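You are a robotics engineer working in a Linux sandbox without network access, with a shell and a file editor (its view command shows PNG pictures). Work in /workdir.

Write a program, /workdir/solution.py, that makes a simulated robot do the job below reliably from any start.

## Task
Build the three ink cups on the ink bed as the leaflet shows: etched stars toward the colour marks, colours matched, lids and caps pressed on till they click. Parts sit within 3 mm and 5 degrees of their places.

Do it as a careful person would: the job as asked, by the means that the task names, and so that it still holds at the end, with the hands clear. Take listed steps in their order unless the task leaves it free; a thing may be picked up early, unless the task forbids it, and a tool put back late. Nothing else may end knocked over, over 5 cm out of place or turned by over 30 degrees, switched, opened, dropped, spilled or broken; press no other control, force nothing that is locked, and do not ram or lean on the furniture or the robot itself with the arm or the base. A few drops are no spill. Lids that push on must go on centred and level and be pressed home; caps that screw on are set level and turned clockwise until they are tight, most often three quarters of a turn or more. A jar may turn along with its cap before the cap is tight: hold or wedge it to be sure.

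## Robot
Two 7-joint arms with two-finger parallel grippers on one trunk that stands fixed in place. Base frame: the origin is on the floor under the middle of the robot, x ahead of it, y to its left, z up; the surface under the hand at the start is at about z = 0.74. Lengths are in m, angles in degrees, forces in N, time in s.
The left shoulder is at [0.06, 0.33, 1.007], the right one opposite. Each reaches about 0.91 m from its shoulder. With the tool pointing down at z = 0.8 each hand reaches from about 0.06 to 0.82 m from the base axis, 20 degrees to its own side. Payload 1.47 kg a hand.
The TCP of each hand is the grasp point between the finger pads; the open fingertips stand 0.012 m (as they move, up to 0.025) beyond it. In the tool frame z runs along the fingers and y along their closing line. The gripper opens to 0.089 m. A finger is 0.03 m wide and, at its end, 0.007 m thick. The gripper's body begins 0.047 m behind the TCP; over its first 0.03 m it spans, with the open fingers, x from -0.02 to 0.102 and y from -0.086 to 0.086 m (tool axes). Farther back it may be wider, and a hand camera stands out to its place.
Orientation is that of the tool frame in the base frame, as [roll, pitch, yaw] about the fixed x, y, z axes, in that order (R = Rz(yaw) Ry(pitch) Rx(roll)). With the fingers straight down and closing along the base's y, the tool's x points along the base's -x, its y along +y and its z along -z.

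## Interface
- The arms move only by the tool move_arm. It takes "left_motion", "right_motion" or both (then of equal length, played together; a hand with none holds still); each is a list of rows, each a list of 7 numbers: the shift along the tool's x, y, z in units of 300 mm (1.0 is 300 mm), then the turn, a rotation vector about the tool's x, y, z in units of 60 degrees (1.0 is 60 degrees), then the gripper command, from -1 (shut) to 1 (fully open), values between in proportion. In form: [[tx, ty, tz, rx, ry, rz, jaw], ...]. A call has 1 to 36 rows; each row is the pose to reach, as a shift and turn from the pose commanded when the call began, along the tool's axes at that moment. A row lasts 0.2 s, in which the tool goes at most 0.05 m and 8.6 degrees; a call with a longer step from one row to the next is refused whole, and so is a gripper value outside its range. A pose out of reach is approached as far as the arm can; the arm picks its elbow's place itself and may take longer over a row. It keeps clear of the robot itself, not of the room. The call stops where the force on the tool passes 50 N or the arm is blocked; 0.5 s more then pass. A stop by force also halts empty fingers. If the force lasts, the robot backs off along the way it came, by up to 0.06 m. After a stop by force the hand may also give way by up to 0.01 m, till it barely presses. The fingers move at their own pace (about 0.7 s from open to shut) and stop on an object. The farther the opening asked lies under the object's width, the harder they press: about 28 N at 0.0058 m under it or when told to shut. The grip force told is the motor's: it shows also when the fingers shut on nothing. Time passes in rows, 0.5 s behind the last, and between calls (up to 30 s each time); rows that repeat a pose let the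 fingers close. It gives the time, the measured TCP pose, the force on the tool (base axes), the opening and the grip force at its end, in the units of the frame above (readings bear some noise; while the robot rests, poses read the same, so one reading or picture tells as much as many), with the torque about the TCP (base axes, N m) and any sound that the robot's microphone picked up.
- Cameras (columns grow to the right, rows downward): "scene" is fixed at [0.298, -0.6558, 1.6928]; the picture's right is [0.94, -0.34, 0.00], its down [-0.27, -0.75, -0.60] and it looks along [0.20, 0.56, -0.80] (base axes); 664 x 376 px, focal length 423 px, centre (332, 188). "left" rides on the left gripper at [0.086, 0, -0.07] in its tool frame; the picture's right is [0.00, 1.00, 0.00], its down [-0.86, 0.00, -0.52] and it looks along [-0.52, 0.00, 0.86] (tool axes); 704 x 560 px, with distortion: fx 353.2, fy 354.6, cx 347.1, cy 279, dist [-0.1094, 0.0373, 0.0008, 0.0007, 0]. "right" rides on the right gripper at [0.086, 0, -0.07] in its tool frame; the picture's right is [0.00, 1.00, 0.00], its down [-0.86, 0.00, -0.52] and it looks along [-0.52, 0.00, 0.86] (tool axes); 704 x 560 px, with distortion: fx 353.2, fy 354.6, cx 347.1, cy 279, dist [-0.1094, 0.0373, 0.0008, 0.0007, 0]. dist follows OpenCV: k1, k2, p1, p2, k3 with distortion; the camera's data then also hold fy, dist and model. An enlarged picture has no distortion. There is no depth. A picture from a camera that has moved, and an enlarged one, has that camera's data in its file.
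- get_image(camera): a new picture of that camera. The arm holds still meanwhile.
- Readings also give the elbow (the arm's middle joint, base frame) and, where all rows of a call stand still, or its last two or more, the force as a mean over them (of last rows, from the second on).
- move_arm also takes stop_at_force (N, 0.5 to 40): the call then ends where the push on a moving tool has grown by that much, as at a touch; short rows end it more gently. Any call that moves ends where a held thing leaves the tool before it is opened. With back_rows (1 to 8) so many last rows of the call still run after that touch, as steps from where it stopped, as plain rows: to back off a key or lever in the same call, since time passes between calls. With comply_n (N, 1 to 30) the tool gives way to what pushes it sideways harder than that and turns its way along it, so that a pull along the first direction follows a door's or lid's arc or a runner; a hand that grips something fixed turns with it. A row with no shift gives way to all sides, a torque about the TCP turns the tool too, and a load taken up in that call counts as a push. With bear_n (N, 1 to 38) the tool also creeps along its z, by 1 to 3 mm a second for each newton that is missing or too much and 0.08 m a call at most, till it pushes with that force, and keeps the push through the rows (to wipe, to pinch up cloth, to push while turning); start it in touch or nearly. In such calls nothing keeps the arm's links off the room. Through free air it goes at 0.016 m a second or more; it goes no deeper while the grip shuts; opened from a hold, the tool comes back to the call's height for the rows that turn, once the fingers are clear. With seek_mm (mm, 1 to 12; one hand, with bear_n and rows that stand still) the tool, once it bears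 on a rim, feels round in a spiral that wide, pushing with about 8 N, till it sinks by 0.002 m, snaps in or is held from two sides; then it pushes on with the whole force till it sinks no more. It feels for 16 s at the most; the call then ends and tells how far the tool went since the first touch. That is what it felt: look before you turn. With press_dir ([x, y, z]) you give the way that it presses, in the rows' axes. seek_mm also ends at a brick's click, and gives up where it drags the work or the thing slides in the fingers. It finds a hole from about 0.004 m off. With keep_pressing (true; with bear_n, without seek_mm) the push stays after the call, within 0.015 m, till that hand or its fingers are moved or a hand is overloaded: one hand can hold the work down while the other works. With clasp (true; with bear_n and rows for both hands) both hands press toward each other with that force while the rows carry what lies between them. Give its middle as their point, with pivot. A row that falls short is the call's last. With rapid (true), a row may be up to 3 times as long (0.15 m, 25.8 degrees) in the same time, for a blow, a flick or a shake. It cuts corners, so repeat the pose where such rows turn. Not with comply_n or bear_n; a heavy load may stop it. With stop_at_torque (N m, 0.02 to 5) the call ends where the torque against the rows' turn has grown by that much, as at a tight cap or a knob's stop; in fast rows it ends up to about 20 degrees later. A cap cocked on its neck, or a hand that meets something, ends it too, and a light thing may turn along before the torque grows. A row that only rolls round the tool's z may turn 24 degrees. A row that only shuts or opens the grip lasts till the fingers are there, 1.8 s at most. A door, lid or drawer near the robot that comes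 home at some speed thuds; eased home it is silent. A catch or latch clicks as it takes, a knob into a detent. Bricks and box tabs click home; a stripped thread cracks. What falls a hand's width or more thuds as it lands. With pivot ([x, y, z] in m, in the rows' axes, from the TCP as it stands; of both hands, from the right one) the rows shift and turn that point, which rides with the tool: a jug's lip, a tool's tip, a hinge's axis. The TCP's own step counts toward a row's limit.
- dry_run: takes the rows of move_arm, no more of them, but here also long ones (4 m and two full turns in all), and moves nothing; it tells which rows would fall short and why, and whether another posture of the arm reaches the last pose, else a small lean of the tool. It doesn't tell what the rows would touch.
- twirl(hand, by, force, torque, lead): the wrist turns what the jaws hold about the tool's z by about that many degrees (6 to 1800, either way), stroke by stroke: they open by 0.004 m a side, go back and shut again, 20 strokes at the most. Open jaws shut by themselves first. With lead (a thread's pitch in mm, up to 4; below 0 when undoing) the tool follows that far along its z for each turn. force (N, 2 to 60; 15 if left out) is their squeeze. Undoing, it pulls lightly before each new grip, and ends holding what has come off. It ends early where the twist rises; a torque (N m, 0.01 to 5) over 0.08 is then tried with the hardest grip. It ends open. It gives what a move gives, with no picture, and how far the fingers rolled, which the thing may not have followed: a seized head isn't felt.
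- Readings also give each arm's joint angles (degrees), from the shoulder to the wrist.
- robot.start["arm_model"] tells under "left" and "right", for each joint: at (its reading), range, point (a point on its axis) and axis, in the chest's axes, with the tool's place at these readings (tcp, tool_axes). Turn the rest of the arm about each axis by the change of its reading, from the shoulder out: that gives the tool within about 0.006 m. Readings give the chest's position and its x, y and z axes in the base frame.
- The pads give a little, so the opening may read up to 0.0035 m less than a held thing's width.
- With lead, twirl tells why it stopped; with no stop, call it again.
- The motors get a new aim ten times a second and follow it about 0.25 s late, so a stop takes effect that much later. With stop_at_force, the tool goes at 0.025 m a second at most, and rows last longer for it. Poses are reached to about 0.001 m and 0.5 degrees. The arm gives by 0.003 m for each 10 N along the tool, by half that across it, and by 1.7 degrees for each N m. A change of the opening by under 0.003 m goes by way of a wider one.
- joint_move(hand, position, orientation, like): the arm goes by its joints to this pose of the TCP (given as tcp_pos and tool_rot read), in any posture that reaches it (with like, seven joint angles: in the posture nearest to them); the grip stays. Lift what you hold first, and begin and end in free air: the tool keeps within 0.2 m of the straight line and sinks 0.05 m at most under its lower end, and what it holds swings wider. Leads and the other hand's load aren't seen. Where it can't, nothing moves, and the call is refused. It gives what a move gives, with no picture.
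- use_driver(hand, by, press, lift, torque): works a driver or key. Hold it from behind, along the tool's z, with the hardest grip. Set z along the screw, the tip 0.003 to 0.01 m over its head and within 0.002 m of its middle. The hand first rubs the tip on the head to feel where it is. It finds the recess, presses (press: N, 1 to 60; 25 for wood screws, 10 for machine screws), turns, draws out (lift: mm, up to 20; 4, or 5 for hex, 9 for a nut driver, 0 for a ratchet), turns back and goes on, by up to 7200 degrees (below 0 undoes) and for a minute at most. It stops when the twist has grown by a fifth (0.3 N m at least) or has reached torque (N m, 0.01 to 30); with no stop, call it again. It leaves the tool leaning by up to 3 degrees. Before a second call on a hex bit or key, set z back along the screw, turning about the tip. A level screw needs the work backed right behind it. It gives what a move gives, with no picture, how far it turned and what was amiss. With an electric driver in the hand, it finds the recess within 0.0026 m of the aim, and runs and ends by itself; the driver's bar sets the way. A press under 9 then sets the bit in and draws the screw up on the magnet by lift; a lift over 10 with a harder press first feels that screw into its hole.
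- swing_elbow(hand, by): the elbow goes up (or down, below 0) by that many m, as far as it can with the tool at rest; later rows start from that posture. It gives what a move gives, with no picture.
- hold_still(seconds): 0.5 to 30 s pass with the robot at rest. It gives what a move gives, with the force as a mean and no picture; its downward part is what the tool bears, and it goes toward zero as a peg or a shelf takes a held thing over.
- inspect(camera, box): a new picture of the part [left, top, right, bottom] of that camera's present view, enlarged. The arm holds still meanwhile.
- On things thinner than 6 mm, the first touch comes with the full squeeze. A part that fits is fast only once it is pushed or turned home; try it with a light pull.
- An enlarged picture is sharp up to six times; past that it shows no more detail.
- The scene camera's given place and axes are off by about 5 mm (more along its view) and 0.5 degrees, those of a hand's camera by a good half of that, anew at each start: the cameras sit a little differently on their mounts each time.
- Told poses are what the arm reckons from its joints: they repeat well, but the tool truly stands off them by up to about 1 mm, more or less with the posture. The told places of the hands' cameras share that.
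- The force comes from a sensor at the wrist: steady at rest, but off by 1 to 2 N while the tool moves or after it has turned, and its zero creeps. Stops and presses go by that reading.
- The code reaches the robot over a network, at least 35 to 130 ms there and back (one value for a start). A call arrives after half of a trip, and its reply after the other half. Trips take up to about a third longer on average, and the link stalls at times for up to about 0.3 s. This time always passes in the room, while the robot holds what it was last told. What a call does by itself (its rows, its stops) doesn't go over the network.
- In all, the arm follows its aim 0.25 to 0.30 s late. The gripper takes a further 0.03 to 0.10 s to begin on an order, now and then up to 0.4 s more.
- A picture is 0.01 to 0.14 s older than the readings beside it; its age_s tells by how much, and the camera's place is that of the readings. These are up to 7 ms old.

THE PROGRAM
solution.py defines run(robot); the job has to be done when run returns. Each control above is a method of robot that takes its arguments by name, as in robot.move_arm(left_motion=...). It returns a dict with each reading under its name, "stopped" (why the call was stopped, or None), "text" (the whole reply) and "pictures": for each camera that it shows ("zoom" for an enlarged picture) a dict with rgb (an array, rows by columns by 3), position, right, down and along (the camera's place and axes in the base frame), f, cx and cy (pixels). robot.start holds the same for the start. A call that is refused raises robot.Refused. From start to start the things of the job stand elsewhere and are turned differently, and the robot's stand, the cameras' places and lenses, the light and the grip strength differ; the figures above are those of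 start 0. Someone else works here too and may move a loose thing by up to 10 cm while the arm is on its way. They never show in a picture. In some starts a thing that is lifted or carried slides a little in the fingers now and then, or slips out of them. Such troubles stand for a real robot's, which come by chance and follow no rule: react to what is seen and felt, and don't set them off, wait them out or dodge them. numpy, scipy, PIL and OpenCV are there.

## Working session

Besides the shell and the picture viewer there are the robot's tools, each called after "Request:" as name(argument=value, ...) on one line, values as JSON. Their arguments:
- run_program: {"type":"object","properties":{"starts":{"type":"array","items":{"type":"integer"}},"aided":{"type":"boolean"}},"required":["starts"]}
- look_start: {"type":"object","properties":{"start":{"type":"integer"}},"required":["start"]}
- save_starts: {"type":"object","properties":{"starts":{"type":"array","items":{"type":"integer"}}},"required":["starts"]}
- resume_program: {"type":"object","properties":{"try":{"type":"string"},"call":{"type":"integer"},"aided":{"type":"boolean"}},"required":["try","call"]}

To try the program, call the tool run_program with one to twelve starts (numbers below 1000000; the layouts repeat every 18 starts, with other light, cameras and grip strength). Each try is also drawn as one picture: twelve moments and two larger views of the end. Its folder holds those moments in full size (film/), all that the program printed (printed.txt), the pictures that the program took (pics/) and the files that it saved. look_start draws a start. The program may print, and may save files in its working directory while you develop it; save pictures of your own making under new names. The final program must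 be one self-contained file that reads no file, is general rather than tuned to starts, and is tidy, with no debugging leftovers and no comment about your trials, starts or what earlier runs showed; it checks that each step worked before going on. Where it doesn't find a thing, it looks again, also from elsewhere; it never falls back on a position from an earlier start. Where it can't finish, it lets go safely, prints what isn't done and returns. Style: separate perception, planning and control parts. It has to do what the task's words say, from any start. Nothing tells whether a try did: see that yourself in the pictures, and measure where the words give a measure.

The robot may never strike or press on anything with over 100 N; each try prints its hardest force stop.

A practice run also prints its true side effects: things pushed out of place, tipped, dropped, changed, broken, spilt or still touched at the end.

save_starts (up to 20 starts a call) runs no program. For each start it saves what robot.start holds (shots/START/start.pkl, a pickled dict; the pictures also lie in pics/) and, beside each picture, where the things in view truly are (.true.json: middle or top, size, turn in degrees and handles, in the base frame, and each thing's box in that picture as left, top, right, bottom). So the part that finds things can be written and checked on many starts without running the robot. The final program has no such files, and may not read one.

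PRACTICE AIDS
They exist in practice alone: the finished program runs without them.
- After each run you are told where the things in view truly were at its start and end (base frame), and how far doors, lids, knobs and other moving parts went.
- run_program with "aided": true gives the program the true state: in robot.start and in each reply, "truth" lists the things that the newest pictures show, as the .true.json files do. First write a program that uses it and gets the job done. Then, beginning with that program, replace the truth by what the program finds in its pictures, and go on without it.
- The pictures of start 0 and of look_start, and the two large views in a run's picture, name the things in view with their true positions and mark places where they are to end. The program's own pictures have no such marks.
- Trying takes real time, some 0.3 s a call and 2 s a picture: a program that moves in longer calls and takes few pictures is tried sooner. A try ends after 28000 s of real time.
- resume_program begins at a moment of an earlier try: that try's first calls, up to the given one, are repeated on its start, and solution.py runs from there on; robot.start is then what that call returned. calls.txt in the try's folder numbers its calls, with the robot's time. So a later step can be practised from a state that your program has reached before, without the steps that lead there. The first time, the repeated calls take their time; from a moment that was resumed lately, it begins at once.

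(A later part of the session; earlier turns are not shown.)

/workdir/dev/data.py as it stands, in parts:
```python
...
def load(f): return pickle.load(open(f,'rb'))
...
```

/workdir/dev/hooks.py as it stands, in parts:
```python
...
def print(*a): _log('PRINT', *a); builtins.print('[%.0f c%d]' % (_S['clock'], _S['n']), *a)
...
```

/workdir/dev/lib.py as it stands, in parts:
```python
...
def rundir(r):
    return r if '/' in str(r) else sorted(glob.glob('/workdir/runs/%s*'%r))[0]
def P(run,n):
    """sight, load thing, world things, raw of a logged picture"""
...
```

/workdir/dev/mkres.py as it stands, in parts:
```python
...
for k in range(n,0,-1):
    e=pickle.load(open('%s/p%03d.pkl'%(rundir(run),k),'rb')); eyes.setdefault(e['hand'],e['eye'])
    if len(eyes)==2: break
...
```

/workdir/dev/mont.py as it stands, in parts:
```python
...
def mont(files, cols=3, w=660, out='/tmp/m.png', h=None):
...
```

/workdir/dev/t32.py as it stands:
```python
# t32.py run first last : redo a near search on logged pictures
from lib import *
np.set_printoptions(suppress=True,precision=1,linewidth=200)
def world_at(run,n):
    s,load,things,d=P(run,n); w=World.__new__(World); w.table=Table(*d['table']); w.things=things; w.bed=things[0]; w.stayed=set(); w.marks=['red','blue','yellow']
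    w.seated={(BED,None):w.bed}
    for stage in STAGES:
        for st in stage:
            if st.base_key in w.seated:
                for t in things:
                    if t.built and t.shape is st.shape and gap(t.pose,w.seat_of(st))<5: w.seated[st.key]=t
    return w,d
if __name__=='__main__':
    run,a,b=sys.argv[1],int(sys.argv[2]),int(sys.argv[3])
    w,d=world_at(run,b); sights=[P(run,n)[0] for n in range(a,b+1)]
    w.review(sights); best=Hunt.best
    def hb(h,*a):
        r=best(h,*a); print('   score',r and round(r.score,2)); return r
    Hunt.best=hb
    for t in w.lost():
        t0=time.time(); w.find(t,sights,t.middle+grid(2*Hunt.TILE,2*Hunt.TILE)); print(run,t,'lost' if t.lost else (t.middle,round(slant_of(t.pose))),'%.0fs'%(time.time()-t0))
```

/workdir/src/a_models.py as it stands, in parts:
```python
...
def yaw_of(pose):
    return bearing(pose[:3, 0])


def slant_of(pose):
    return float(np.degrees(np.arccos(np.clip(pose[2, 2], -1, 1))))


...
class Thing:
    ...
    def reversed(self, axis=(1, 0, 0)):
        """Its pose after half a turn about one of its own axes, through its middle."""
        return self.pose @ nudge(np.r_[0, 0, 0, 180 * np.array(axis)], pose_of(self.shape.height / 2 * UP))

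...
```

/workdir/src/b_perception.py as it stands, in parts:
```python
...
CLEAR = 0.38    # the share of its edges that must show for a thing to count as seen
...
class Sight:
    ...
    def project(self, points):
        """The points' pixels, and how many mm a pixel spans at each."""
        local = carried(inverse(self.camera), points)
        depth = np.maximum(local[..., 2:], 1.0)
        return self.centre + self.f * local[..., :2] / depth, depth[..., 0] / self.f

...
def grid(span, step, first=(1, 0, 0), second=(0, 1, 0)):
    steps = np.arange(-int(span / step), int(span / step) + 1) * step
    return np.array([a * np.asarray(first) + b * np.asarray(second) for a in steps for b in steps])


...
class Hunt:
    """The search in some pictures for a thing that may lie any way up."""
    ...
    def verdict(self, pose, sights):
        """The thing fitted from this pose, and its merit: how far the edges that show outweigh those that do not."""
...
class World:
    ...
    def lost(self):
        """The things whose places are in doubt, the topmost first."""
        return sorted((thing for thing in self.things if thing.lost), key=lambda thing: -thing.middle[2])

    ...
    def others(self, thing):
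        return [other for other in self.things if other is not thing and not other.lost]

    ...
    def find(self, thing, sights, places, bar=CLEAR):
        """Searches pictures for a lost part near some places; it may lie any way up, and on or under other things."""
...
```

```bash
cd /workdir; grep -v "picture\|review" runs/035_start101/log.txt | cut -c1-215 | head -75
```

```text
   0.0    5s c0   PULL plate [890.3 273.  738.7  -0.   -0.    9. ] left [839.5 282.  774.9  -3.5  55.   -0. ] [65. 55.  0.] to [924.2 298.1 738.7   0.   -0.  -58.8] cost 0.0
 115.5   10s c1     r 25  [ 349.4 -429.6  999.7    0.    10.2    0.1] dev [-0.6 -0.8 -0.3] w68.0 F [ 0.   0.3 -0.4] q [-30 -42   7 149  10  64 -28] e1258 dt115.5   
 118.1   13s c2     SWING l True [678.8 291.9 940.   -3.5  55.    0. ] dev [ 0.5 -0.4 -0.5 -0.1 -0.3  0.1] [  0 -45 -18 150 -11  64 -10] q [  4  16   0 133   0 -24   0] dt2.6 
 120.3   15s c3     l 8  [839.6 282.  859.7  -3.5  54.9   0.1] dev [ 0.1  0.  -0.2] w0.0 F [0.3 0.6 0.3] q [  4  50   0  90   0 -15   0] e1155 dt2.2   
 120.3   17s c4   seen plate [890.3 273.  738.7] 0.76 -0.7 [-0.9 -0.5]
 121.9   18s c5     l 4  [838.4 282.  784.7  -4.1  54.9   0.1] dev [-0.4 -0.  -0.3] w0.0 F [ 0.   0.4 -0.1] q [  3  60   1  86  -1 -21   0] e1107 dt1.6   
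 123.7   21s c6     l 5 {'stop_at_force': 3.0} [839.2 281.8 776.   -4.   54.9   0.1] dev [ 0.4 -0.2  5. ] w0.0 F [-0.2 -0.3  0.2] q [  3  62   1  85  -1 -22   0] e1100 dt1.8 STOP  
 125.9   23s c7     l 8 {'bear_n': 10} [839.6 281.8 775.8  -4.1  55.7   0.2] dev [ 0.9 -0.2 -0.2] w0.0 F [-4.3  0.5 10. ] q [  3  62   1  85  -1 -23   0] e1097 dt2.2   
 132.3   31s c8     l 29 {'bear_n': 10, 'stop_at_force': 20} [905.5 333.9 775.6  -4.3  56.   -0.2] dev [ 0.9 -2.9 -0.2] w0.0 F [-4.4 -2.1 10.3] q [-7 76 11 58 -9 -8 -4] e1027 dt6.4   
 133.3   33s c9     l 2  [904.6 336.9 788.8  -4.2  55.1  -0.1] dev [ -0.9   3.  -11.8] w0.0 F [ 0.2 -0.2  0.2] q [-7 73 10 60 -9 -7 -4] e1042 dt1.0   
 134.3   34s c10     l 2  [905.6 333.4 800.3  -4.2  56.   -0.2] dev [ 0.1 -0.5 -0.3] w0.0 F [ 0.2 -0.3  0.4] q [-7 72 10 61 -9 -8 -4] e1049 dt1.0   
 134.3   34s c10 EXP predicted [924.2 298.1 738.7   0.   -0.  -58.8]
 139.3   38s c11     l 21  [ 350.1  429.5 1000.3   -0.1   10.1   -0.2] dev [0.1 0.2 0.3] w0.0 F [ 0.  -0.2 -0.1] q [-33 -43   9 149  12  64 -30] e1257 dt5.0   
 142.2   40s c12     SWING l True [679.6 307.2 940.   -2.1  10.    0. ] dev [-1.2  0.4 -0.5 -0.1  0.1  0. ] [-33 -43   9 149  12  64 -30] q [ 2 23  1 95  0 53  0] dt2.9 
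 145.1   42s c13     l 7  [806.4 302.9 892.8  -2.2  10.   -0.1] dev [-0.3  0.4 -0.2] w88.9 F [-0.3 -0.2 -0.2] q [ 2 59  0 42  0 69  0] e1113 dt2.9   
 148.4   46s c15     l 13  [770.  317.9 893.7  78.   10.1  -0.2] dev [-0.2 -0.1  0.7] w88.9 F [-0.2 -0.4  0.1] q [ 11  58 -17  43   4  78  79] e1118 dt3.3   
 153.8   53s c17     l 23  [769.1 289.4 892.7 -82.   10.    0.1] dev [-0.  -0.3 -0.3] w88.9 F [-0.3 -0.3 -0.3] q [ -7  59  19  42  -6  78 -78] e1116 dt5.4   
 153.8   58s c18   FIND plate from [924.2 298.1 743.7] at [954.2 318.1 743.7] slant 0 score 0.59 4s [([767, 485, 745], 0), ([953, 317, 745], 0), ([464, 163, 745], 0)]
 153.8   58s c18 EXP found [954.2 318.1 738.7  -0.    0.   -0.4] 894.271979397143
 153.8   58s c18   PULL plate [767.3 486.8 738.7  -0.    0.  139.1] left [754.5 484.  774.9  12.5  55.    0. ] [95.  0.  0.] to [862.3 486.8 738.7  -0.    0.  139.1] cost 0.0
 162.4   65s c19     l 20  [755.3 483.9 859.5  12.6  55.    0.2] dev [ 0.8 -0.1 -0.4] w0.0 F [ 0.3 -0.1  0.1] q [-32  45  32 106  34 -29 -47] e1184 dt8.6   
 162.4   67s c20   seen plate [767.3 486.8 738.7] 0.87 -0.1 [-1.5 -0.6]
 163.9   68s c21     l 4  [752.5 483.3 785.7  12.5  55.    0.2] dev [-0.5 -0.1  0.8] w0.0 F [ 0.  -0.1 -0.1] q [-35  58  35 104  26 -36 -47] e1129 dt1.5   
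 165.6   70s c22     l 5 {'stop_at_force': 3.0} [752.8 483.3 775.4  12.5  55.    0.2] dev [-0.2 -0.1  4.5] w0.0 F [-0.4  0.1  0.6] q [-35  59  35 103  25 -37 -47] e1121 dt1.7 STOP  
 167.8   74s c23     l 8 {'bear_n': 10} [753.7 483.5 775.5  12.2  55.3   0. ] dev [0.8 0.1 0.1] w0.0 F [-3.4  0.4  9.3] q [-35  59  35 103  24 -37 -46] e1119 dt2.2   
 174.9   86s c24     l 32 {'bear_n': 10, 'stop_at_force': 20} [848.6 485.3 775.6  12.4  55.7   0.2] dev [-0.1  1.8  0.1] w0.0 F [-4.8  0.6 11. ] q [-16  68  18  71  38 -20 -48] e1069 dt7.1   
 176.0   88s c25     l 2  [847.8 483.9 790.4  12.2  54.9   0. ] dev [ -0.8  -1.4 -10.2] w0.0 F [ 0.  -0.4  0.3] q [-14  65  15  73  40 -18 -48] e1085 dt1.1   
 177.0   89s c26     l 2  [848.8 484.8 800.5  12.4  55.7   0.1] dev [ 0.2 -0.5 -0.1] w0.0 F [ 0.3  0.4 -0.1] q [-15  64  16  74  40 -18 -48] e1090 dt1.0   
 177.0   89s c26 EXP predicted [862.3 486.8 738.7  -0.    0.  139.1]
 181.5   94s c27     l 19  [350.5 429.  999.7  -0.   10.2  -0.1] dev [ 0.5 -0.3 -0.3] w0.0 F [-0.2 -0.2  0. ] q [ 11 -48 -25 149 -18  66  -2] e1240 dt4.5   
 183.8   96s c28     SWING l True [668.5 449.  940.   11.   10.    0. ] dev [ 0.2 -0.   0.2  0.   0.  -0.1] [ 11 -48 -25 149 -18  66  -2] q [-10  23  -1  94   1  53  -1] dt2.3 
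 185.8   98s c29     l 7  [793.2 473.6 892.4  11.    9.9  -0.1] dev [-0.1  0.2 -0.6] w88.9 F [ 0.3 -0.2  0.1] q [-11  59  -1  42   1  69   0] e1111 dt2.0   
 189.2  104s c31     l 13  [754.4 481.5 893.3  90.9   9.9  -0.1] dev [0.3 0.5 0.3] w88.9 F [ 0.  -0.1  0. ] q [ -2  59 -18  42   6  78  78] e1115 dt3.4   
 194.4  110s c33     l 22  [759.5 450.9 893.3 -68.6  10.1   0.1] dev [-0.4 -0.7  0.3] w88.9 F [-0.1 -0.1  0.2] q [-20  58  17  43  -4  78 -79] e1118 dt5.2   
 194.4  115s c34   FIND plate from [862.3 486.8 743.7] at [862.5 488.1 743.7] slant 180 score 0.66 4s [([862, 487, 745], 0), ([953, 317, 745], 0), ([464, 163, 745], 0)]
 194.4  115s c34 EXP found [ 862.5  488.1  748.7  -86.5 -157.9    0. ] 817.9230418530144
 194.4  116s c34 PLAN 0.5s
 194.4  118s c34   PULL plate [465.  163.1 738.7   0.   -0.  155.3] left [469.8 176.2 776.6 -20.6  20.    0. ] [ 0.4 40.  -0. ] to [467.3 202.4 738.7   0.   -0.  163.8] cost 2.0
 204.0  127s c35     l 12  [469.3 176.4 861.2 -20.4  19.8   0. ] dev [-0.5  0.2 -0.4] w0.0 F [-0.5  0.1  0. ] q [-12  -7  34 151  12  16  -8] e1303 dt9.6   
 204.0  129s c36   seen plate [465.  163.1 738.7] 0.69 -0.0 [-0.3  0.4]
 205.7  131s c37     l 4  [469.7 176.9 786.6 -20.8  20.    0.1] dev [ 0.2  0.3 -0. ] w0.0 F [-0.2  0.   0.1] q [ -5   9  19 150 -34   1  26] e1288 dt1.7   
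 207.3  133s c38     l 5 {'stop_at_force': 3.0} [470.1 177.1 777.8 -20.8  20.    0.1] dev [0.6 0.5 5.2] w0.0 F [-0.5  0.   0.7] q [  0  11  13 150 -38  -1  30] e1284 dt1.6 STOP  
 209.5  135s c39     l 8 {'bear_n': 10} [470.1 177.  777.8 -20.8  20.1   0.2] dev [ 0.5  0.3 -0. ] w0.0 F [-2.9  2.   9.5] q [  1  11  12 150 -39  -1  31] e1284 dt2.2   
 212.9  140s c40     l 14 {'bear_n': 10, 'stop_at_force': 20} [472.7 213.1 777.7 -21.   20.6   0. ] dev [ 2.2 -3.9 -0.1] w0.0 F [ 0.1 -4.7  9.4] q [-13  11  20 152 -36  -3  22] e1285 dt3.4   
 213.9  141s c41     l 2  [471.  216.8 799.3 -20.8  20.    0.1] dev [-1.7  3.7 -3.4] w0.0 F [ 0.1 -0.3  0.1] q [-36   6  46 154 -21   2   9] e1294 dt1.0   
 214.9  142s c42     l 2  [472.2 213.2 802.5 -20.8  20.6   0. ] dev [-0.5  0.1 -0.2] w0.0 F [-0.1 -0.1  0.1] q [-37   6  47 154 -20   2   8] e1294 dt1.0   
 218.5  146s c43     l 13  [349.3 429.  999.3   0.1   9.9  -0.2] dev [-0.7 -0.3 -0.7] w0.0 F [-0.1 -0.4 -0.1] q [-48 -46  21 149  22  68 -39] e1247 dt3.6   
 220.8  148s c44     SWING l True [484.1 197.1 940.  -17.4  10.    0. ] dev [ 0.4 -0.4  0.2  0.1  0.1 -0.1] [-48 -46  21 149  22  68 -39] q [ 16 -10   1 135   0  45   0] dt2.3 
 222.8  149s c45     l 4  [483.9 197.5 893.  -17.3  10.1  -0.1] dev [-0.2  0.4 -0. ] w88.9 F [-0.2 -0.2  0.1] q [ 16  -5   2 139   0  36   0] e1304 dt2.0   
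 225.9  153s c47     l 12  [475.1 217.9 892.7  62.6  10.1   0. ] dev [-0.3 -0.1 -0.3] w88.9 F [-0.2 -0.2 -0.1] q [ 11  -3   8 134 -13  48  90] e1302 dt3.1   
 231.3  160s c49     l 23  [465.1 185.  893.  -97.5   9.8   0.1] dev [ 0.  0. -0.] w88.9 F [-0.2 -0.3  0. ] q [ 22  -3  -6 134  13  48 -90] e1302 dt5.4   
 231.3  167s c50   FIND plate from [467.3 202.4 743.7] at [467.8 201.  743.7] slant 0 score 0.68 5s [([862, 487, 745], 0), ([953, 317, 745], 0), ([467, 201, 745], 0)]
 231.3  167s c50 PLAN 0.0s
 231.3  169s c50   PULL plate [467.8 201.  738.7  -0.   -0.  158.6] left [471.9 214.3 776.6 -15.7  20.    0. ] [-3.  39.9 -0. ] to [467.  240.2 738.7  -0.   -0.  167.7] cost 2.0
 241.6  176s c51     l 14  [471.5 214.3 862.  -15.8  20.    0. ] dev [-0.4 -0.   0.4] w0.0 F [ 0.1 -0.2 -0.3] q [ 10  -8   7 153   3  15  -2] e1304 dt10.3   
 241.6  177s c52   seen plate [467.8 201.  738.7] 0.68 -0.1 [-0.5  0. ]
 243.4  179s c53     l 4  [471.4 214.1 786.2 -15.9  19.9  -0. ] dev [-0.  -0.2 -0.6] w0.0 F [ 0.2  0.1 -0.4] q [ 11   7   3 154  -6  -1   5] e1291 dt1.8   
 245.0  180s c54     l 5 {'stop_at_force': 3.0} [471.9 213.8 777.9 -15.8  19.9   0. ] dev [ 0.5 -0.5  5.1] w0.0 F [-0.5  0.   1.1] q [ 13   9   1 154  -8  -3   6] e1288 dt1.6 STOP  
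 247.2  183s c55     l 8 {'bear_n': 10} [472.  213.8 777.8 -15.9  20.    0.1] dev [ 0.6 -0.5 -0.1] w0.0 F [-3.6  1.1  9.6] q [ 13   9   1 154  -8  -3   6] e1288 dt2.2   
 250.6  188s c56     l 14 {'bear_n': 10, 'stop_at_force': 20} [471.7 250.5 777.6 -16.   20.6   0. ] dev [ 2.7 -3.2 -0.2] w0.0 F [-0.4 -4.8 12.2] q [ -9   8  17 156  -8  -4  -1] e1289 dt3.4   
 251.7  189s c57     l 2  [468.6 254.  797.1 -15.8  20.    0. ] dev [-3.1  3.5 -5.5] w0.0 F [ 0.  -0.4  0.2] q [-26   4  36 156   2   1  -9] e1297 dt1.1   
 252.7  190s c58     l 2  [472.2 250.2 802.8 -15.8  20.5  -0.1] dev [ 0.5 -0.3  0.2] w0.0 F [ 0.  -0.1  0.2] q [-27   3  38 156   6   1 -11] e1297 dt1.0   
 255.8  193s c59     l 12  [ 349.9  430.1 1000.1   -0.    10.1   -0.2] dev [-0.1  0.8  0.1] w0.0 F [ 0.1 -0.4  0.1] q [-40 -44  15 149  17  66 -34] e1254 dt3.1   
 257.7  195s c60     SWING l True [484.1 236.5 940.  -12.5  10.    0. ] dev [-0.1 -0.3 -0.1 -0.1 -0.1  0.1] [-40 -44  15 149  17  66 -34] q [ 11 -12   1 137   0  45   0] dt1.9 
 259.8  197s c61     l 4  [484.3 236.3 892.6 -12.5   9.9   0.1] dev [ 0.2 -0.2 -0.4] w88.9 F [-0.1 -0.5  0.2] q [ 11  -7   1 141   0  36   0] e1304 dt2.1   
 263.2  204s c63     l 13  [473.8 256.7 893.2  67.5  10.   -0.1] dev [0.1 0.2 0.2] w88.9 F [-0.1 -0.2  0. ] q [  4  -5  10 136 -12  48  90] e1303 dt3.4   
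 268.6  210s c65     l 23  [466.  222.6 893.3 -92.6   9.9   0. ] dev [-0.2 -0.1  0.3] w88.9 F [-0.5 -0.7  0.1] q [ 20  -5  -9 136  12  48 -90] e1303 dt5.4   
 268.6  216s c66   FIND plate from [467.  240.2 743.7] at [465.3 240.7 743.7] slant 0 score 0.69 4s [([862, 487, 745], 0), ([953, 317, 745], 0), ([465, 240, 745], 0)]
 268.6  216s c66 PLAN 0.0s
 268.6  218s c66   PULL plate [465.3 240.7 738.7  -0.   -0.  161.2] left [425.6 239.3 776.6 -14.   20.    0. ] [-37.3 -14.4  -0. ] to [427.2 232.  738.7   0.   -0.  169.7] cost 2.0
 278.6  228s c67     l 14  [425.1 239.  861.7 -14.1  20.   -0.3] dev [-0.5 -0.3  0.1] w0.0 F [-0.2 -0.3  0.1] q [  6 -18  10 162  10  16  -8] e1301 dt10.0   
 278.6  230s c68   seen plate [465.3 240.7 738.7] 0.93 -0.0 [0.3 0.1]
 280.2  232s c69     l 4  [426.4 239.5 786.6 -13.8  20.   -0.1] dev [ 0.5  0.1 -0.1] w0.0 F [-0.2 -0.1  0.1] q [  1   0  14 164   3  -4  -2] e1300 dt1.6   
 281.8  233s c70     l 5 {'stop_at_force': 3.0} [425.9 239.3 778.  -13.8  20.   -0.1] dev [ 0.  -0.1  5.3] w0.0 F [-0.5  0.3  0.8] q [ 10   2   5 164   5  -6  -4] e1298 dt1.6 STOP  
 284.0  236s c71     l 8 {'bear_n': 10} [426.  239.2 777.9 -13.8  20.    0. ] dev [ 0.  -0.2 -0.1] w0.0 F [-3.5  0.5  9.8] q [ 12   2   4 164   6  -6  -4] e1298 dt2.2   
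```

```bash
cd /workdir; grep  "take\|PRINT\|PULL\|FIND\|PLAN" runs/035_start101/log.txt | cut -c1-215 | tail -n +8 | head -60
```

```text
 231.3  167s c50 PLAN 0.0s
 231.3  169s c50   PULL plate [467.8 201.  738.7  -0.   -0.  158.6] left [471.9 214.3 776.6 -15.7  20.    0. ] [-3.  39.9 -0. ] to [467.  240.2 738.7  -0.   -0.  167.7] cost 2.0
 268.6  216s c66   FIND plate from [467.  240.2 743.7] at [465.3 240.7 743.7] slant 0 score 0.69 4s [([862, 487, 745], 0), ([953, 317, 745], 0), ([465, 240, 745], 0)]
 268.6  216s c66 PLAN 0.0s
 268.6  218s c66   PULL plate [465.3 240.7 738.7  -0.   -0.  161.2] left [425.6 239.3 776.6 -14.   20.    0. ] [-37.3 -14.4  -0. ] to [427.2 232.  738.7   0.   -0.  169.7] cost 2.0
 306.8  268s c82   FIND plate from [427.2 232.  743.7] at [427.8 225.6 743.7] slant 0 score 0.68 5s [([862, 487, 745], 0), ([953, 317, 745], 0), ([427, 226, 745], 0)]
 306.8  268s c82 PLAN 0.0s
 306.8  270s c82   PULL plate [427.8 225.6 738.7  -0.   -0.  160.7] right [422.5 211.5 776.6  56.2  20.    0. ] [-22.3 -33.2  -0. ] to [406.7 191.9 738.7  -0.   -0.  155.5] cost 2.0
 350.2  328s c100   FIND plate from [406.7 191.9 743.7] at [405.8 191.9 743.7] slant 0 score 0.69 4s [([862, 487, 745], 0), ([953, 317, 745], 0), ([405, 192, 745], 0)]
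 350.2  328s c100 PLAN 0.0s
 350.2  330s c100   PULL plate [405.8 191.9 738.7  -0.   -0.  159.8] right [434.1 165.5 776.6  52.9  20.    0. ] [ 21.7 -33.6  -0. ] to [430.9 161.8 738.7  -0.   -0.  152.6] cost 2.0
 393.2  387s c118   FIND plate from [430.9 161.8 743.7] at [427.7 162.2 743.7] slant 0 score 0.68 4s [([862, 487, 745], 0), ([953, 317, 745], 0), ([427, 162, 745], 0)]
 393.2  387s c118 PLAN 0.0s
 393.2  389s c118   PULL plate [427.7 162.2 738.7  -0.   -0.  156.7] left [421.3 149.8 776.6 -26.5  20.    0. ] [-29.  -27.5  -0. ] to [400.5 133.8 738.7  -0.   -0.  148.5] cost 2.0
 430.5  443s c134   FIND plate from [400.5 133.8 743.7] at [402.3 132.8 743.7] slant 0 score 0.70 4s [([862, 487, 745], 0), ([953, 317, 745], 0), ([401, 133, 745], 0)]
 430.5  443s c134 PLAN 0.0s
 430.5  445s c134   PULL plate [402.3 132.8 738.7  -0.   -0.  154.8] right [428.2 104.  776.6  49.7  20.    0. ] [ 19.8 -34.8  -0. ] to [425.4 100.8 738.7  -0.   -0.  148.4] cost 2.0
 473.3  499s c152   FIND plate from [425.4 100.8 743.7] at [423.7  98.9 743.7] slant 0 score 0.71 5s [([862, 487, 745], 0), ([953, 317, 745], 0), ([422, 99, 745], 0)]
 473.3  499s c152 PLAN 0.0s
 473.3  501s c152   PULL plate [423.7  98.9 738.7   0.   -0.  152. ] left [416.3  87.1 776.6 -34.3  20.    0. ] [-32.5 -23.3  -0. ] to [393.1  74.3 738.7   0.   -0.  142.7] cost 2.0
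 511.0  544s c168   FIND plate from [393.1  74.3 743.7] at [394.6  74.  743.7] slant 0 score 0.72 4s [([862, 487, 745], 0), ([953, 317, 745], 0), ([394, 74, 745], 0)]
 511.0  544s c168 PLAN 0.0s
 511.0  546s c168   PULL plate [394.6  74.  738.7   0.    0.  152.8] right [432.3  69.2 776.6  47.   20.    0. ] [-39.1  -8.3  -0. ] to [357.5  74.5 738.7   0.    0.  139.3] cost 2.0
 548.6  582s c184   FIND plate from [357.5  74.5 743.7] at [356.4  67.7 743.7] slant 0 score 0.90 4s [([862, 487, 745], 0), ([953, 317, 745], 0), ([356, 67, 745], 0)]
 548.6  582s c184 PLAN 0.0s
 548.6  584s c184   PULL plate [356.4  67.7 738.7  -0.    0.  150.9] right [349.   54.6 776.6  53.1  20.    0. ] [-38.  -12.4  -0. ] to [321.3  53.1 738.7  -0.    0.  136.3] cost 2.0
 586.8  622s c200   FIND plate from [321.3  53.1 743.7] at [318.   55.2 743.7] slant 0 score 0.90 4s [([862, 487, 745], 0), ([953, 317, 745], 0), ([317, 55, 745], 0)]
 586.8  623s c200 PLAN 0.0s
 586.8  625s c200   PULL plate [318.   55.2 738.7  -0.    0.  151.2] right [342.2  24.7 776.6  51.5  20.    0. ] [ -2.5 -39.9  -0. ] to [326.7  21.7 738.7  -0.    0.  132. ] cost 2.0
 624.2  665s c216   FIND plate from [326.7  21.7 743.7] at [319.5  19.1 743.7] slant 0 score 0.89 4s [([862, 487, 745], 0), ([953, 317, 745], 0), ([319, 19, 745], 0)]
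 624.2  665s c216 PLAN 0.0s
 624.2  667s c216   PULL plate [319.5  19.1 738.7  -0.    0.  146.1] right [340.9 -13.4 776.6  48.4  20.   -0. ] [ -4.6 -39.7  -0. ] to [326.1 -15.3 738.7  -0.    0.  127.7] cost 2.0
 662.2  711s c232   FIND plate from [326.1 -15.3 743.7] at [319.  -16.2 743.7] slant 0 score 0.89 4s [([862, 487, 745], 0), ([953, 317, 745], 0), ([318, -17, 745], 0)]
 662.2  711s c232 PLAN 0.0s
 662.2  713s c232   PULL plate [319.  -16.2 738.7  -0.   -0.  141.8] left [298.7  17.9 776.6 -52.6  20.    0. ] [-1.7 40.  -0. ] to [309.5  20.2 738.7  -0.   -0.  129. ] cost 2.0
 686.9  738s c241 PRINT Trying again: the hand was stopped on its way.
 688.3  739s c242 PRINT Trying again: the hand was stopped on its way.
 689.8  741s c243 PRINT Trying again: the hand was stopped on its way.
 691.4  744s c244 PRINT Trying again: the hand was stopped on its way.
 714.4  778s c254   FIND plate from [309.5  20.2 743.7] at [318.6  15.8 743.7] slant 0 score 0.72 5s [([862, 487, 745], 0), ([953, 317, 745], 0), ([318, 16, 745], 0)]
 714.4  778s c254 PLAN 0.0s
 714.4  780s c254   PULL plate [318.6  15.8 738.7   0.    0.  142. ] right [326.6  26.  776.6  53.2  20.    0. ] [ -1.3 -40.   -0. ] to [314.5 -21.2 738.7   0.    0.  125.1] cost 2.0
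 759.4  829s c272   FIND plate from [314.5 -21.2 743.7] at [319.3 -18.8 743.7] slant 0 score 0.90 5s [([862, 487, 745], 0), ([953, 317, 745], 0), ([318, -19, 745], 0)]
 759.4  829s c272 PLAN 0.0s
 759.4  831s c272   PULL plate [319.3 -18.8 738.7  -0.   -0.  140.3] left [299.9  15.9 776.6 -52.6  20.    0. ] [-1.6 40.  -0. ] to [310.2  18.  738.7  -0.   -0.  128.2] cost 2.0
 803.4  883s c290   FIND plate from [310.2  18.  743.7] at [318.6  18.2 743.7] slant 0 score 0.72 5s [([862, 487, 745], 0), ([953, 317, 745], 0), ([318, 18, 745], 0)]
 803.4  883s c290 PLAN 0.0s
 803.4  885s c290   PULL plate [318.6  18.2 738.7   0.    0.  138.9] left [308.7   8.5 776.6 -52.3  20.    0. ] [21.4 33.8 -0. ] to [340.8  51.3 738.7   0.    0.  134.3] cost 2.0
 842.3  937s c306   FIND plate from [340.8  51.3 743.7] at [341.4  47.1 743.7] slant 0 score 0.74 5s [([862, 487, 745], 0), ([953, 317, 745], 0), ([340, 47, 745], 0)]
 842.3  937s c306 PLAN 0.0s
 842.3  939s c306   PULL plate [341.4  47.1 738.7  -0.    0.  140.4] right [331.9  35.4 776.6  53.3  20.    0. ] [-38.  -12.6  -0. ] to [305.4  32.6 738.7  -0.    0.  129.2] cost 2.0
 869.4  968s c316 PRINT Stopped: too many tries have failed.
 873.7  973s c317 PRINT Not done: the plate of the left cup, the plate of the middle cup, the plate of the right cup, the frame.
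```

```bash
cd /workdir; grep -B7 -A8 "c241 PRINT" runs/035_start101/log.txt | cut -c1-330; sed -n '/^class Hunt/,/^class World/p' src/b_perception.py
```

```text
 675.0  724s c236     picture 57
 675.0  724s c236   seen plate [319.  -16.2 738.7] 0.81 0.0 [ 0.1 -0.6]
 677.2  726s c237     l 4  [299.5  18.5 786.9 -52.7  19.9  -0.2] dev [0.7 1.2 0.3] w0.0 F [0.1 0.2 0.4] q [ 21   3  26 160 -21  -3  16] e1297 dt2.2   
 678.8  729s c238     l 5 {'stop_at_force': 3.0} [299.5  17.8 777.8 -52.7  19.9  -0.2] dev [0.7 0.5 5.2] w0.0 F [-0.5  0.5  1.2] q [ 39   5   5 159 -33  -4  25] e1294 dt1.6 STOP  
 681.0  732s c239     l 8 {'bear_n': 10} [299.5  17.7 777.7 -52.5  20.   -0.1] dev [ 0.6  0.2 -0.1] w0.0 F [-0.7  2.8  8.1] q [ 42   5   3 159 -33  -4  26] e1294 dt2.2   
 684.4  736s c240     l 14 {'bear_n': 10, 'stop_at_force': 20} [300.2  54.3 778.1 -52.8  20.8  -0.4] dev [ 2.4 -3.4  0.4] w0.0 F [ 1.8 -4.3  8.8] q [ 21   2  16 164 -41  -8  26] e1298 dt3.4   
 686.9  738s c241     l 2  [295.5  58.3 777.8 -52.6  20.1  -0.3] dev [ -4.7   4.  -25.3] w0.0 F [-0.6  0.5  1.5] q [ -2   3  36 162 -59  -6  41] e1298 dt2.5 STOP ['stops so far: 1, the hardest at 50 N', 'stopped in row 2 (left hand): the force on the tool passed its limit at 50 N (the readings are from after the stop); the comma
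 686.9  738s c241 PRINT Trying again: the hand was stopped on its way.
 688.3  739s c242     l 17  [295.8  57.8 777.8 -52.6  19.9  -0.1] dev [ -54.2 -371.5 -222.2] w0.0 F [-0.5 -0.2  1.6] q [ -5   3  39 161 -62  -5  43] e1297 dt1.4 STOP ['stops so far: 2, the hardest at 50 N', 'stopped in row 1 (left hand): the force on the tool passed its limit at 50 N (the readings are from after the stop); the c
 688.3  739s c242 PRINT Trying again: the hand was stopped on its way.
 689.8  741s c243     l 17  [296.   57.4 777.9 -52.6  19.8   0.1] dev [ -54.  -371.9 -222.1] w0.0 F [ 0.4 -0.4  0.9] q [ -7   3  42 161 -63  -4  44] e1297 dt1.5 STOP ['stops so far: 3, the hardest at 50 N', 'stopped in row 1 (left hand): the force on the tool passed its limit at 50 N (the readings are from after the stop); the c
 689.8  741s c243 PRINT Trying again: the hand was stopped on its way.
 691.4  744s c244     l 17  [296.4  56.3 777.8 -52.6  19.6   0.3] dev [ -53.6 -373.  -222.2] w0.0 F [ 1.3 -2.3  3.7] q [-12   4  47 161 -63  -4  45] e1297 dt1.6 STOP ['stops so far: 4, the hardest at 50 N', 'stopped in row 1 (left hand): the force on the tool passed its limit at 50 N (the readings are from after the stop); the c
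 691.4  744s c244 PRINT Trying again: the hand was stopped on its way.
 696.1  749s c245     l 17  [ 349.   430.7 1003.3    0.3   10.     0. ] dev [-1.   1.4  3.3] w0.0 F [-0.3 -0.3 -0.3] q [-122   80  134  144  -52   97   31] e1095 dt4.7  ['stops so far: 4, the hardest at 50 N'] 
 697.1  750s c246     l 2  [350.2 429.3 999.8  -0.3  10.    0.1] dev [ 0.2  0.  -0.2] w0.0 F [ 0.   0.  -0.4] q [-122   80  134  144  -53   96   31] e1094 dt1.0  ['stops so far: 4, the hardest at 50 N'] 
class Hunt:
    """The search in some pictures for a thing that may lie any way up."""
    TILE = 60.0

    def __init__(self, thing, sights, table, others, unseen, bar):
        self.thing, self.table, self.others, self.whole_sights = thing, table, others, sights
        self.unseen = unseen            # things that may lie hidden under it
        self.bar = bar                  # the share of its edges that must show
        self.sights = [unexplained(sight, others) for sight in sights]
        self.soft = [blurred(sight) for sight in self.sights]

    @cached_property
    def relief(self):
        return Relief(self.table, self.others + self.unseen)

    def leads(self, place, askew):
        """For each attitude the best place near this one, as a merit and a pose."""
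        shape, level = self.thing.shape, grid(self.TILE, Relief.CELL)
        place = np.r_[place[:2], self.table.z]
        sights = [sight for sight in self.soft if sight.shows(place + level[::25]).mean() > 0.3]
        sights = sorted(sights, key=lambda sight: np.linalg.norm(sight.camera[:3, 3] - place))[:3]
        for axes in attitudes(self.thing, askew) if sights else []:
            pose, shifts = pose_of(place) @ shape.resting(axes), level
            if askew:
                rise = self.relief.landings(carried(pose, shape.surface), level)
                near = cv2.dilate(rise.reshape(int(len(rise) ** 0.5), -1), None).ravel() > 1.5
                shifts = (level + rise[:, None] * UP)[near & (rise < 110)]
            traces = traces_of(Thing(shape, pose), sights, share=0.1) if len(shifts) else []
            if traces:
                merits = sum(trace.overlap(pose, shifts) - 0.15 * len(trace.edges) for trace in traces)
                yield merits.max(), pose_of(shifts[merits.argmax()]) @ pose

    def verdict(self, pose, sights):
        """The thing fitted from this pose, and its merit: how far the edges that show outweigh those that do not."""
        thing = replace(self.thing, pose=pose, lost=False)
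        spin = 0.001 if thing.shape.is_round else 12
        for reaches, hiding in (((3.5, 2.5, 1.7, 1.2), []), ((1.2, 1.0, 0.8), self.others)):
            traces = traces_of(thing, sights, hiding, share=0.35)
            if not traces:
                return 0.0, thing
            refine(thing, traces, thing.pose @ pose_of(thing.shape.height / 2 * UP), (6, 6, 6, 12, 12, spin), reaches)
        counts, views = [len(trace.edges) for trace in traces], [replace(thing) for _ in traces]
        for view, trace in zip(views, traces):
            refine(view, [trace], thing.pose, (0.3, 0.3, 0.3, 0.001, 0.001, 0.001), (0.8, 0.5, 0.4))
        thing.score = np.average([view.score for view in views], weights=counts)
        merit = (thing.score - self.bar) * sum(counts) - 0.12 * len(thing.shape.edges)
        return merit * self.is_possible(thing), thing

    def is_possible(self, thing):
        """Whether it rests on something, has the right colour and shows edges that no known thing accounts for."""
        points = carried(thing.pose, thing.shape.surface)
        below = min([points[:, 2].min() - self.table.z] + [other.distance(points).min() for other in self.others])
        rests = below < 4 or any(other.distance(points).min() < 4 for other in self.unseen)
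        known = any(other.shape is thing.shape and np.linalg.norm(other.middle - thing.middle) < 8
                    for other in self.others)
        own = [trace.match(thing.pose, 0.5)[3] for trace in traces_of(thing, self.sights, self.others)]
        return (below > -4 and rests and not known and bool(own) and np.hstack(own).mean() > 0.11
                and looks_right(thing, self.sights) and thing.colour == self.thing.colour)

    def verdicts(self, places, askew):
        """Those on the best leads near the places, and on the best of these when turned over."""
        leads = sorted((lead for place in places for lead in self.leads(place, askew)), key=lambda lead: -lead[0])
        tried = []
        for _, pose in leads:
            if len(tried) < 30 and sum(gap(pose, other) < self.thing.shape.radius + 10 for other in tried) < 8:
                tried.append(pose)
        verdicts = [self.verdict(pose, self.sights) for pose in tried]
        best = [thing for _, thing in sorted(verdicts, key=lambda verdict: -verdict[0])[:3]]
        return verdicts + [self.verdict(thing.reversed(axis), self.sights) for thing in best for axis in np.eye(3)]

    def best(self, places, seats):
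        """The thing as it lies where it is thought to be, in one of the seats or near one of the places, or None."""
        verdicts = [self.verdict(pose, self.whole_sights) for pose in [self.thing.pose] + seats]
        for askew in (False, True):
            verdicts += self.verdicts(places, askew)
            merit, thing = max(verdicts, key=lambda verdict: verdict[0])
            if merit > 0 and thing.score > SURE:
                break
        return thing if merit > 0 else None


def fit_held(thing, sight, span, swing):
    """Fits a thing between the pads, where it can have slid and swung but not moved across."""
    frame = sight.tool @ pose_of((0, 0, 15))
    forward, _, along = frame[:3, :3].T
    turns = [nudge(np.r_[0, 0, 0, 0, angle, 0], frame)
             for angle in np.linspace(-swing, swing, 2 * int(swing * thing.shape.radius / 90) + 5)]
    shifts = grid(span, min(span / 10, 1.0), forward, along)
    traces = traces_of(thing, [sight])
    if traces:
        slide(thing, traces, shifts[np.abs(shifts @ along) < 16], turns, reluctance=12.0)
        traces = traces_of(thing, [sight])
    if traces:
        freedom = 1.0, 0.4, 0.5, 0.3, 1.5, 0.001 if thing.shape.is_round else 0.5
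        refine(thing, traces, frame, freedom, (1, 0.6, 0.4, 0.3, 0.3))
    return bool(traces) and thing.score > CLEAR


def twist_change(source, target):
    """The matrix that takes a twist from one frame's axes into another's."""
    relative = inverse(target) @ source
    turn, lever = relative[:3, :3], np.cross(np.eye(3), relative[:3, 3])
    return np.block([[turn, np.radians(lever @ turn)], [np.zeros((3, 3)), turn]])


@dataclass
class Touch:
    """A point of a hand, in the tool's frame, that touched the top of the bed at a told pose."""
    eye: Eye
    told_tool: np.ndarray
    point: np.ndarray

    @property
    def height(self):
        return self.eye.offset[2] + carried(self.told_tool, self.point + self.eye.shift)[2]


def calibrate(bed, sights, touches=(), reaches=(3, 2, 1.5, 1, 0.7, 0.5, 0.4, 0.4)):
    """Fits the bed's pose and the errors of cameras and arms to pictures of the bed from many sides, and to touches."""
    eyes = list({sight.eye: None for sight in sights})
    freedom = np.r_[50, 50, 10, 0.01, 0.01, 10, np.tile([1, 1, 1, 0.4, 0.4, 0.4, 0.7, 0.7, 0.7], len(eyes))]
    posture_error = np.diag(np.square([0.25, 0.25, 0.25, 0.05, 0.05, 0.05]))
    touch_weight = 1 / 0.25 ** 2
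    start = bed.pose
    state = np.hstack([np.zeros(6)] + [np.r_[eye.shift, twist_of(eye.swivel)[3:], eye.offset] for eye in eyes])
    for reach in reaches:
        weights, pull = np.diag(1 / freedom ** 2), -state / freedom ** 2
        for trace in traces_of(bed, sights):
            seen = Thing(BED, bed.pose)
            if reach > 1:
                slide(seen, [trace], grid(2 * reach, reach / 4))
            frame = pose_of(bed.pose[:3, 3])
            weight, push, _ = trace.evidence(seen.pose, frame, min(reach, 2.0))
            push = push + weight[:, :3] @ (seen.pose - bed.pose)[:3, 3]
            rows, first = np.eye(6, len(freedom)), 6 + 9 * eyes.index(trace.sight.eye)
            rows[:, first:first + 6] = -twist_change(trace.sight.tool, frame)
            rows[:3, first + 6:first + 9] = -np.eye(3)
            damping = np.linalg.inv(np.eye(6) + weight @ posture_error)
            weights, pull = weights + rows.T @ damping @ weight @ rows, pull + rows.T @ damping @ push
        for touch in touches:
            row, first = -np.eye(len(freedom))[2], 6 + 9 * eyes.index(touch.eye)
            row[first:first + 3], row[first + 8] = touch.told_tool[2, :3], 1
            weights = weights + touch_weight * np.outer(row, row)
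            pull = pull + touch_weight * row * (bed.pose[2, 3] - touch.height)
        state = state + np.linalg.solve(weights, pull)
        bed.pose = nudge(state[:6], pose_of(start[:3, 3])) @ start
        for eye, (shift, turn, offset) in zip(eyes, state[6:].reshape(-1, 3, 3)):
            eye.shift, eye.swivel, eye.offset = shift, pose_of(axes=turned(turn)), offset


def find_bed(sights):
    """The bed, tried at table heights ever farther from the usual one."""
    for z in TABLE_HEIGHT + BED_HEIGHT + np.array([0, 8, -8, 16, -16, 24, -24, 32, -32]):
        for bed in candidates(BED, sights, z, 3)[:1]:
            if bed.score > CLEAR:
                return replace(bed, built=True)
    return None


class World:
```

```bash
cd /workdir; grep -n "picture" runs/035_start101/log.txt | head -9; cat dev/v.py
```

```text
5: 120.3   17s c4     picture 1
17: 145.1   44s c14     picture 2
19: 148.4   48s c16     picture 3
21: 153.8   54s c18     picture 4
26: 162.4   67s c20     picture 5
38: 185.8  101s c30     picture 6
40: 189.2  105s c32     picture 7
42: 194.4  111s c34     picture 8
48: 204.0  129s c36     picture 9
# v.py run n1 n2 ... : draws the logged pictures with the models
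from lib import *
ims=[]
sc=float(sys.argv[2])
for n in sys.argv[3:]:
    s,load,things,d=P(sys.argv[1],int(n))
    if load: fit_held(load,s,6,9)
    all_=[t for t in things if not t.lost]+([load] if load else [])
    im=draw(s,all_,sc,all_); cv2.putText(im,n,(5,20),0,0.7,(0,255,255),2); ims.append(im)
mont(ims,2 if len(ims)>1 else 1,ims[0].shape[1],'/tmp/m.png')
```

```bash
cd /workdir/dev; cat > t47.py <<'E'
from t32 import *
run='035_start101'
ims=[]
for a,b,c in ((2,4,(953,317)),(6,8,(862,487)),(10,12,(467,201))):
    w,d=world_at(run,b); sights=[P(run,n)[0] for n in range(a,b+1)]
    t=w.lost()[0]
    for s in sights:
        uv=s.project(np.array([[*c,748.]]))
        uv=uv[0] if isinstance(uv,tuple) else uv
        u,v=np.ravel(uv)[:2].astype(int)
        rgb=cv2.imdecode(pickle.load(open('%s/p%03d.pkl'%(rundir(run),a+sights.index(s)),'rb'))['rgb'],1)
        ims.append(cv2.resize(rgb[max(v-110,0):v+110,max(u-110,0):u+110,::-1],(400,400)))
    w.find(t,sights,t.middle+grid(2*Hunt.TILE,2*Hunt.TILE))
    h=Hunt(t,sights,w.table,w.others(t),[],CLEAR)
    for ax in (None,*np.eye(3)):
        m,th=h.verdict(t.pose if ax is None else t.reversed(ax),h.sights); print(c,ax,round(m,1),round(th.score,2),round(slant_of(th.pose)),round(yaw_of(th.pose)))
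mont(ims,3,400,'/tmp/m.png')
E
OMP_NUM_THREADS=1 python3 t47.py; grep -n "^CLEAR\|^SURE\|^FAINT" ../src/b_perception.py
```

```text
(953, 317) None 48.8 0.57 1 -1
(953, 317) [1. 0. 0.] 40.1 0.66 178 -1
(953, 317) [0. 1. 0.] 40.1 0.66 178 179
(953, 317) [0. 0. 1.] 8.6 0.47 1 179
(862, 487) None 50.5 0.66 177 123
(862, 487) [1. 0. 0.] 30.7 0.51 3 122
(862, 487) [0. 1. 0.] -14.7 0.4 4 -58
(862, 487) [0. 0. 1.] 50.5 0.66 177 -57
(467, 201) None 91.5 0.68 1 159
(467, 201) [1. 0. 0.] 72.6 0.75 179 159
(467, 201) [0. 1. 0.] 72.6 0.75 179 -21
(467, 201) [0. 0. 1.] 51.9 0.58 1 -21
7:CLEAR = 0.38    # the share of its edges that must show for a thing to count as seen
8:SURE = 0.55     # and for a search to end
9:FAINT = 0.24    # and for the last search, when no other has found it
```

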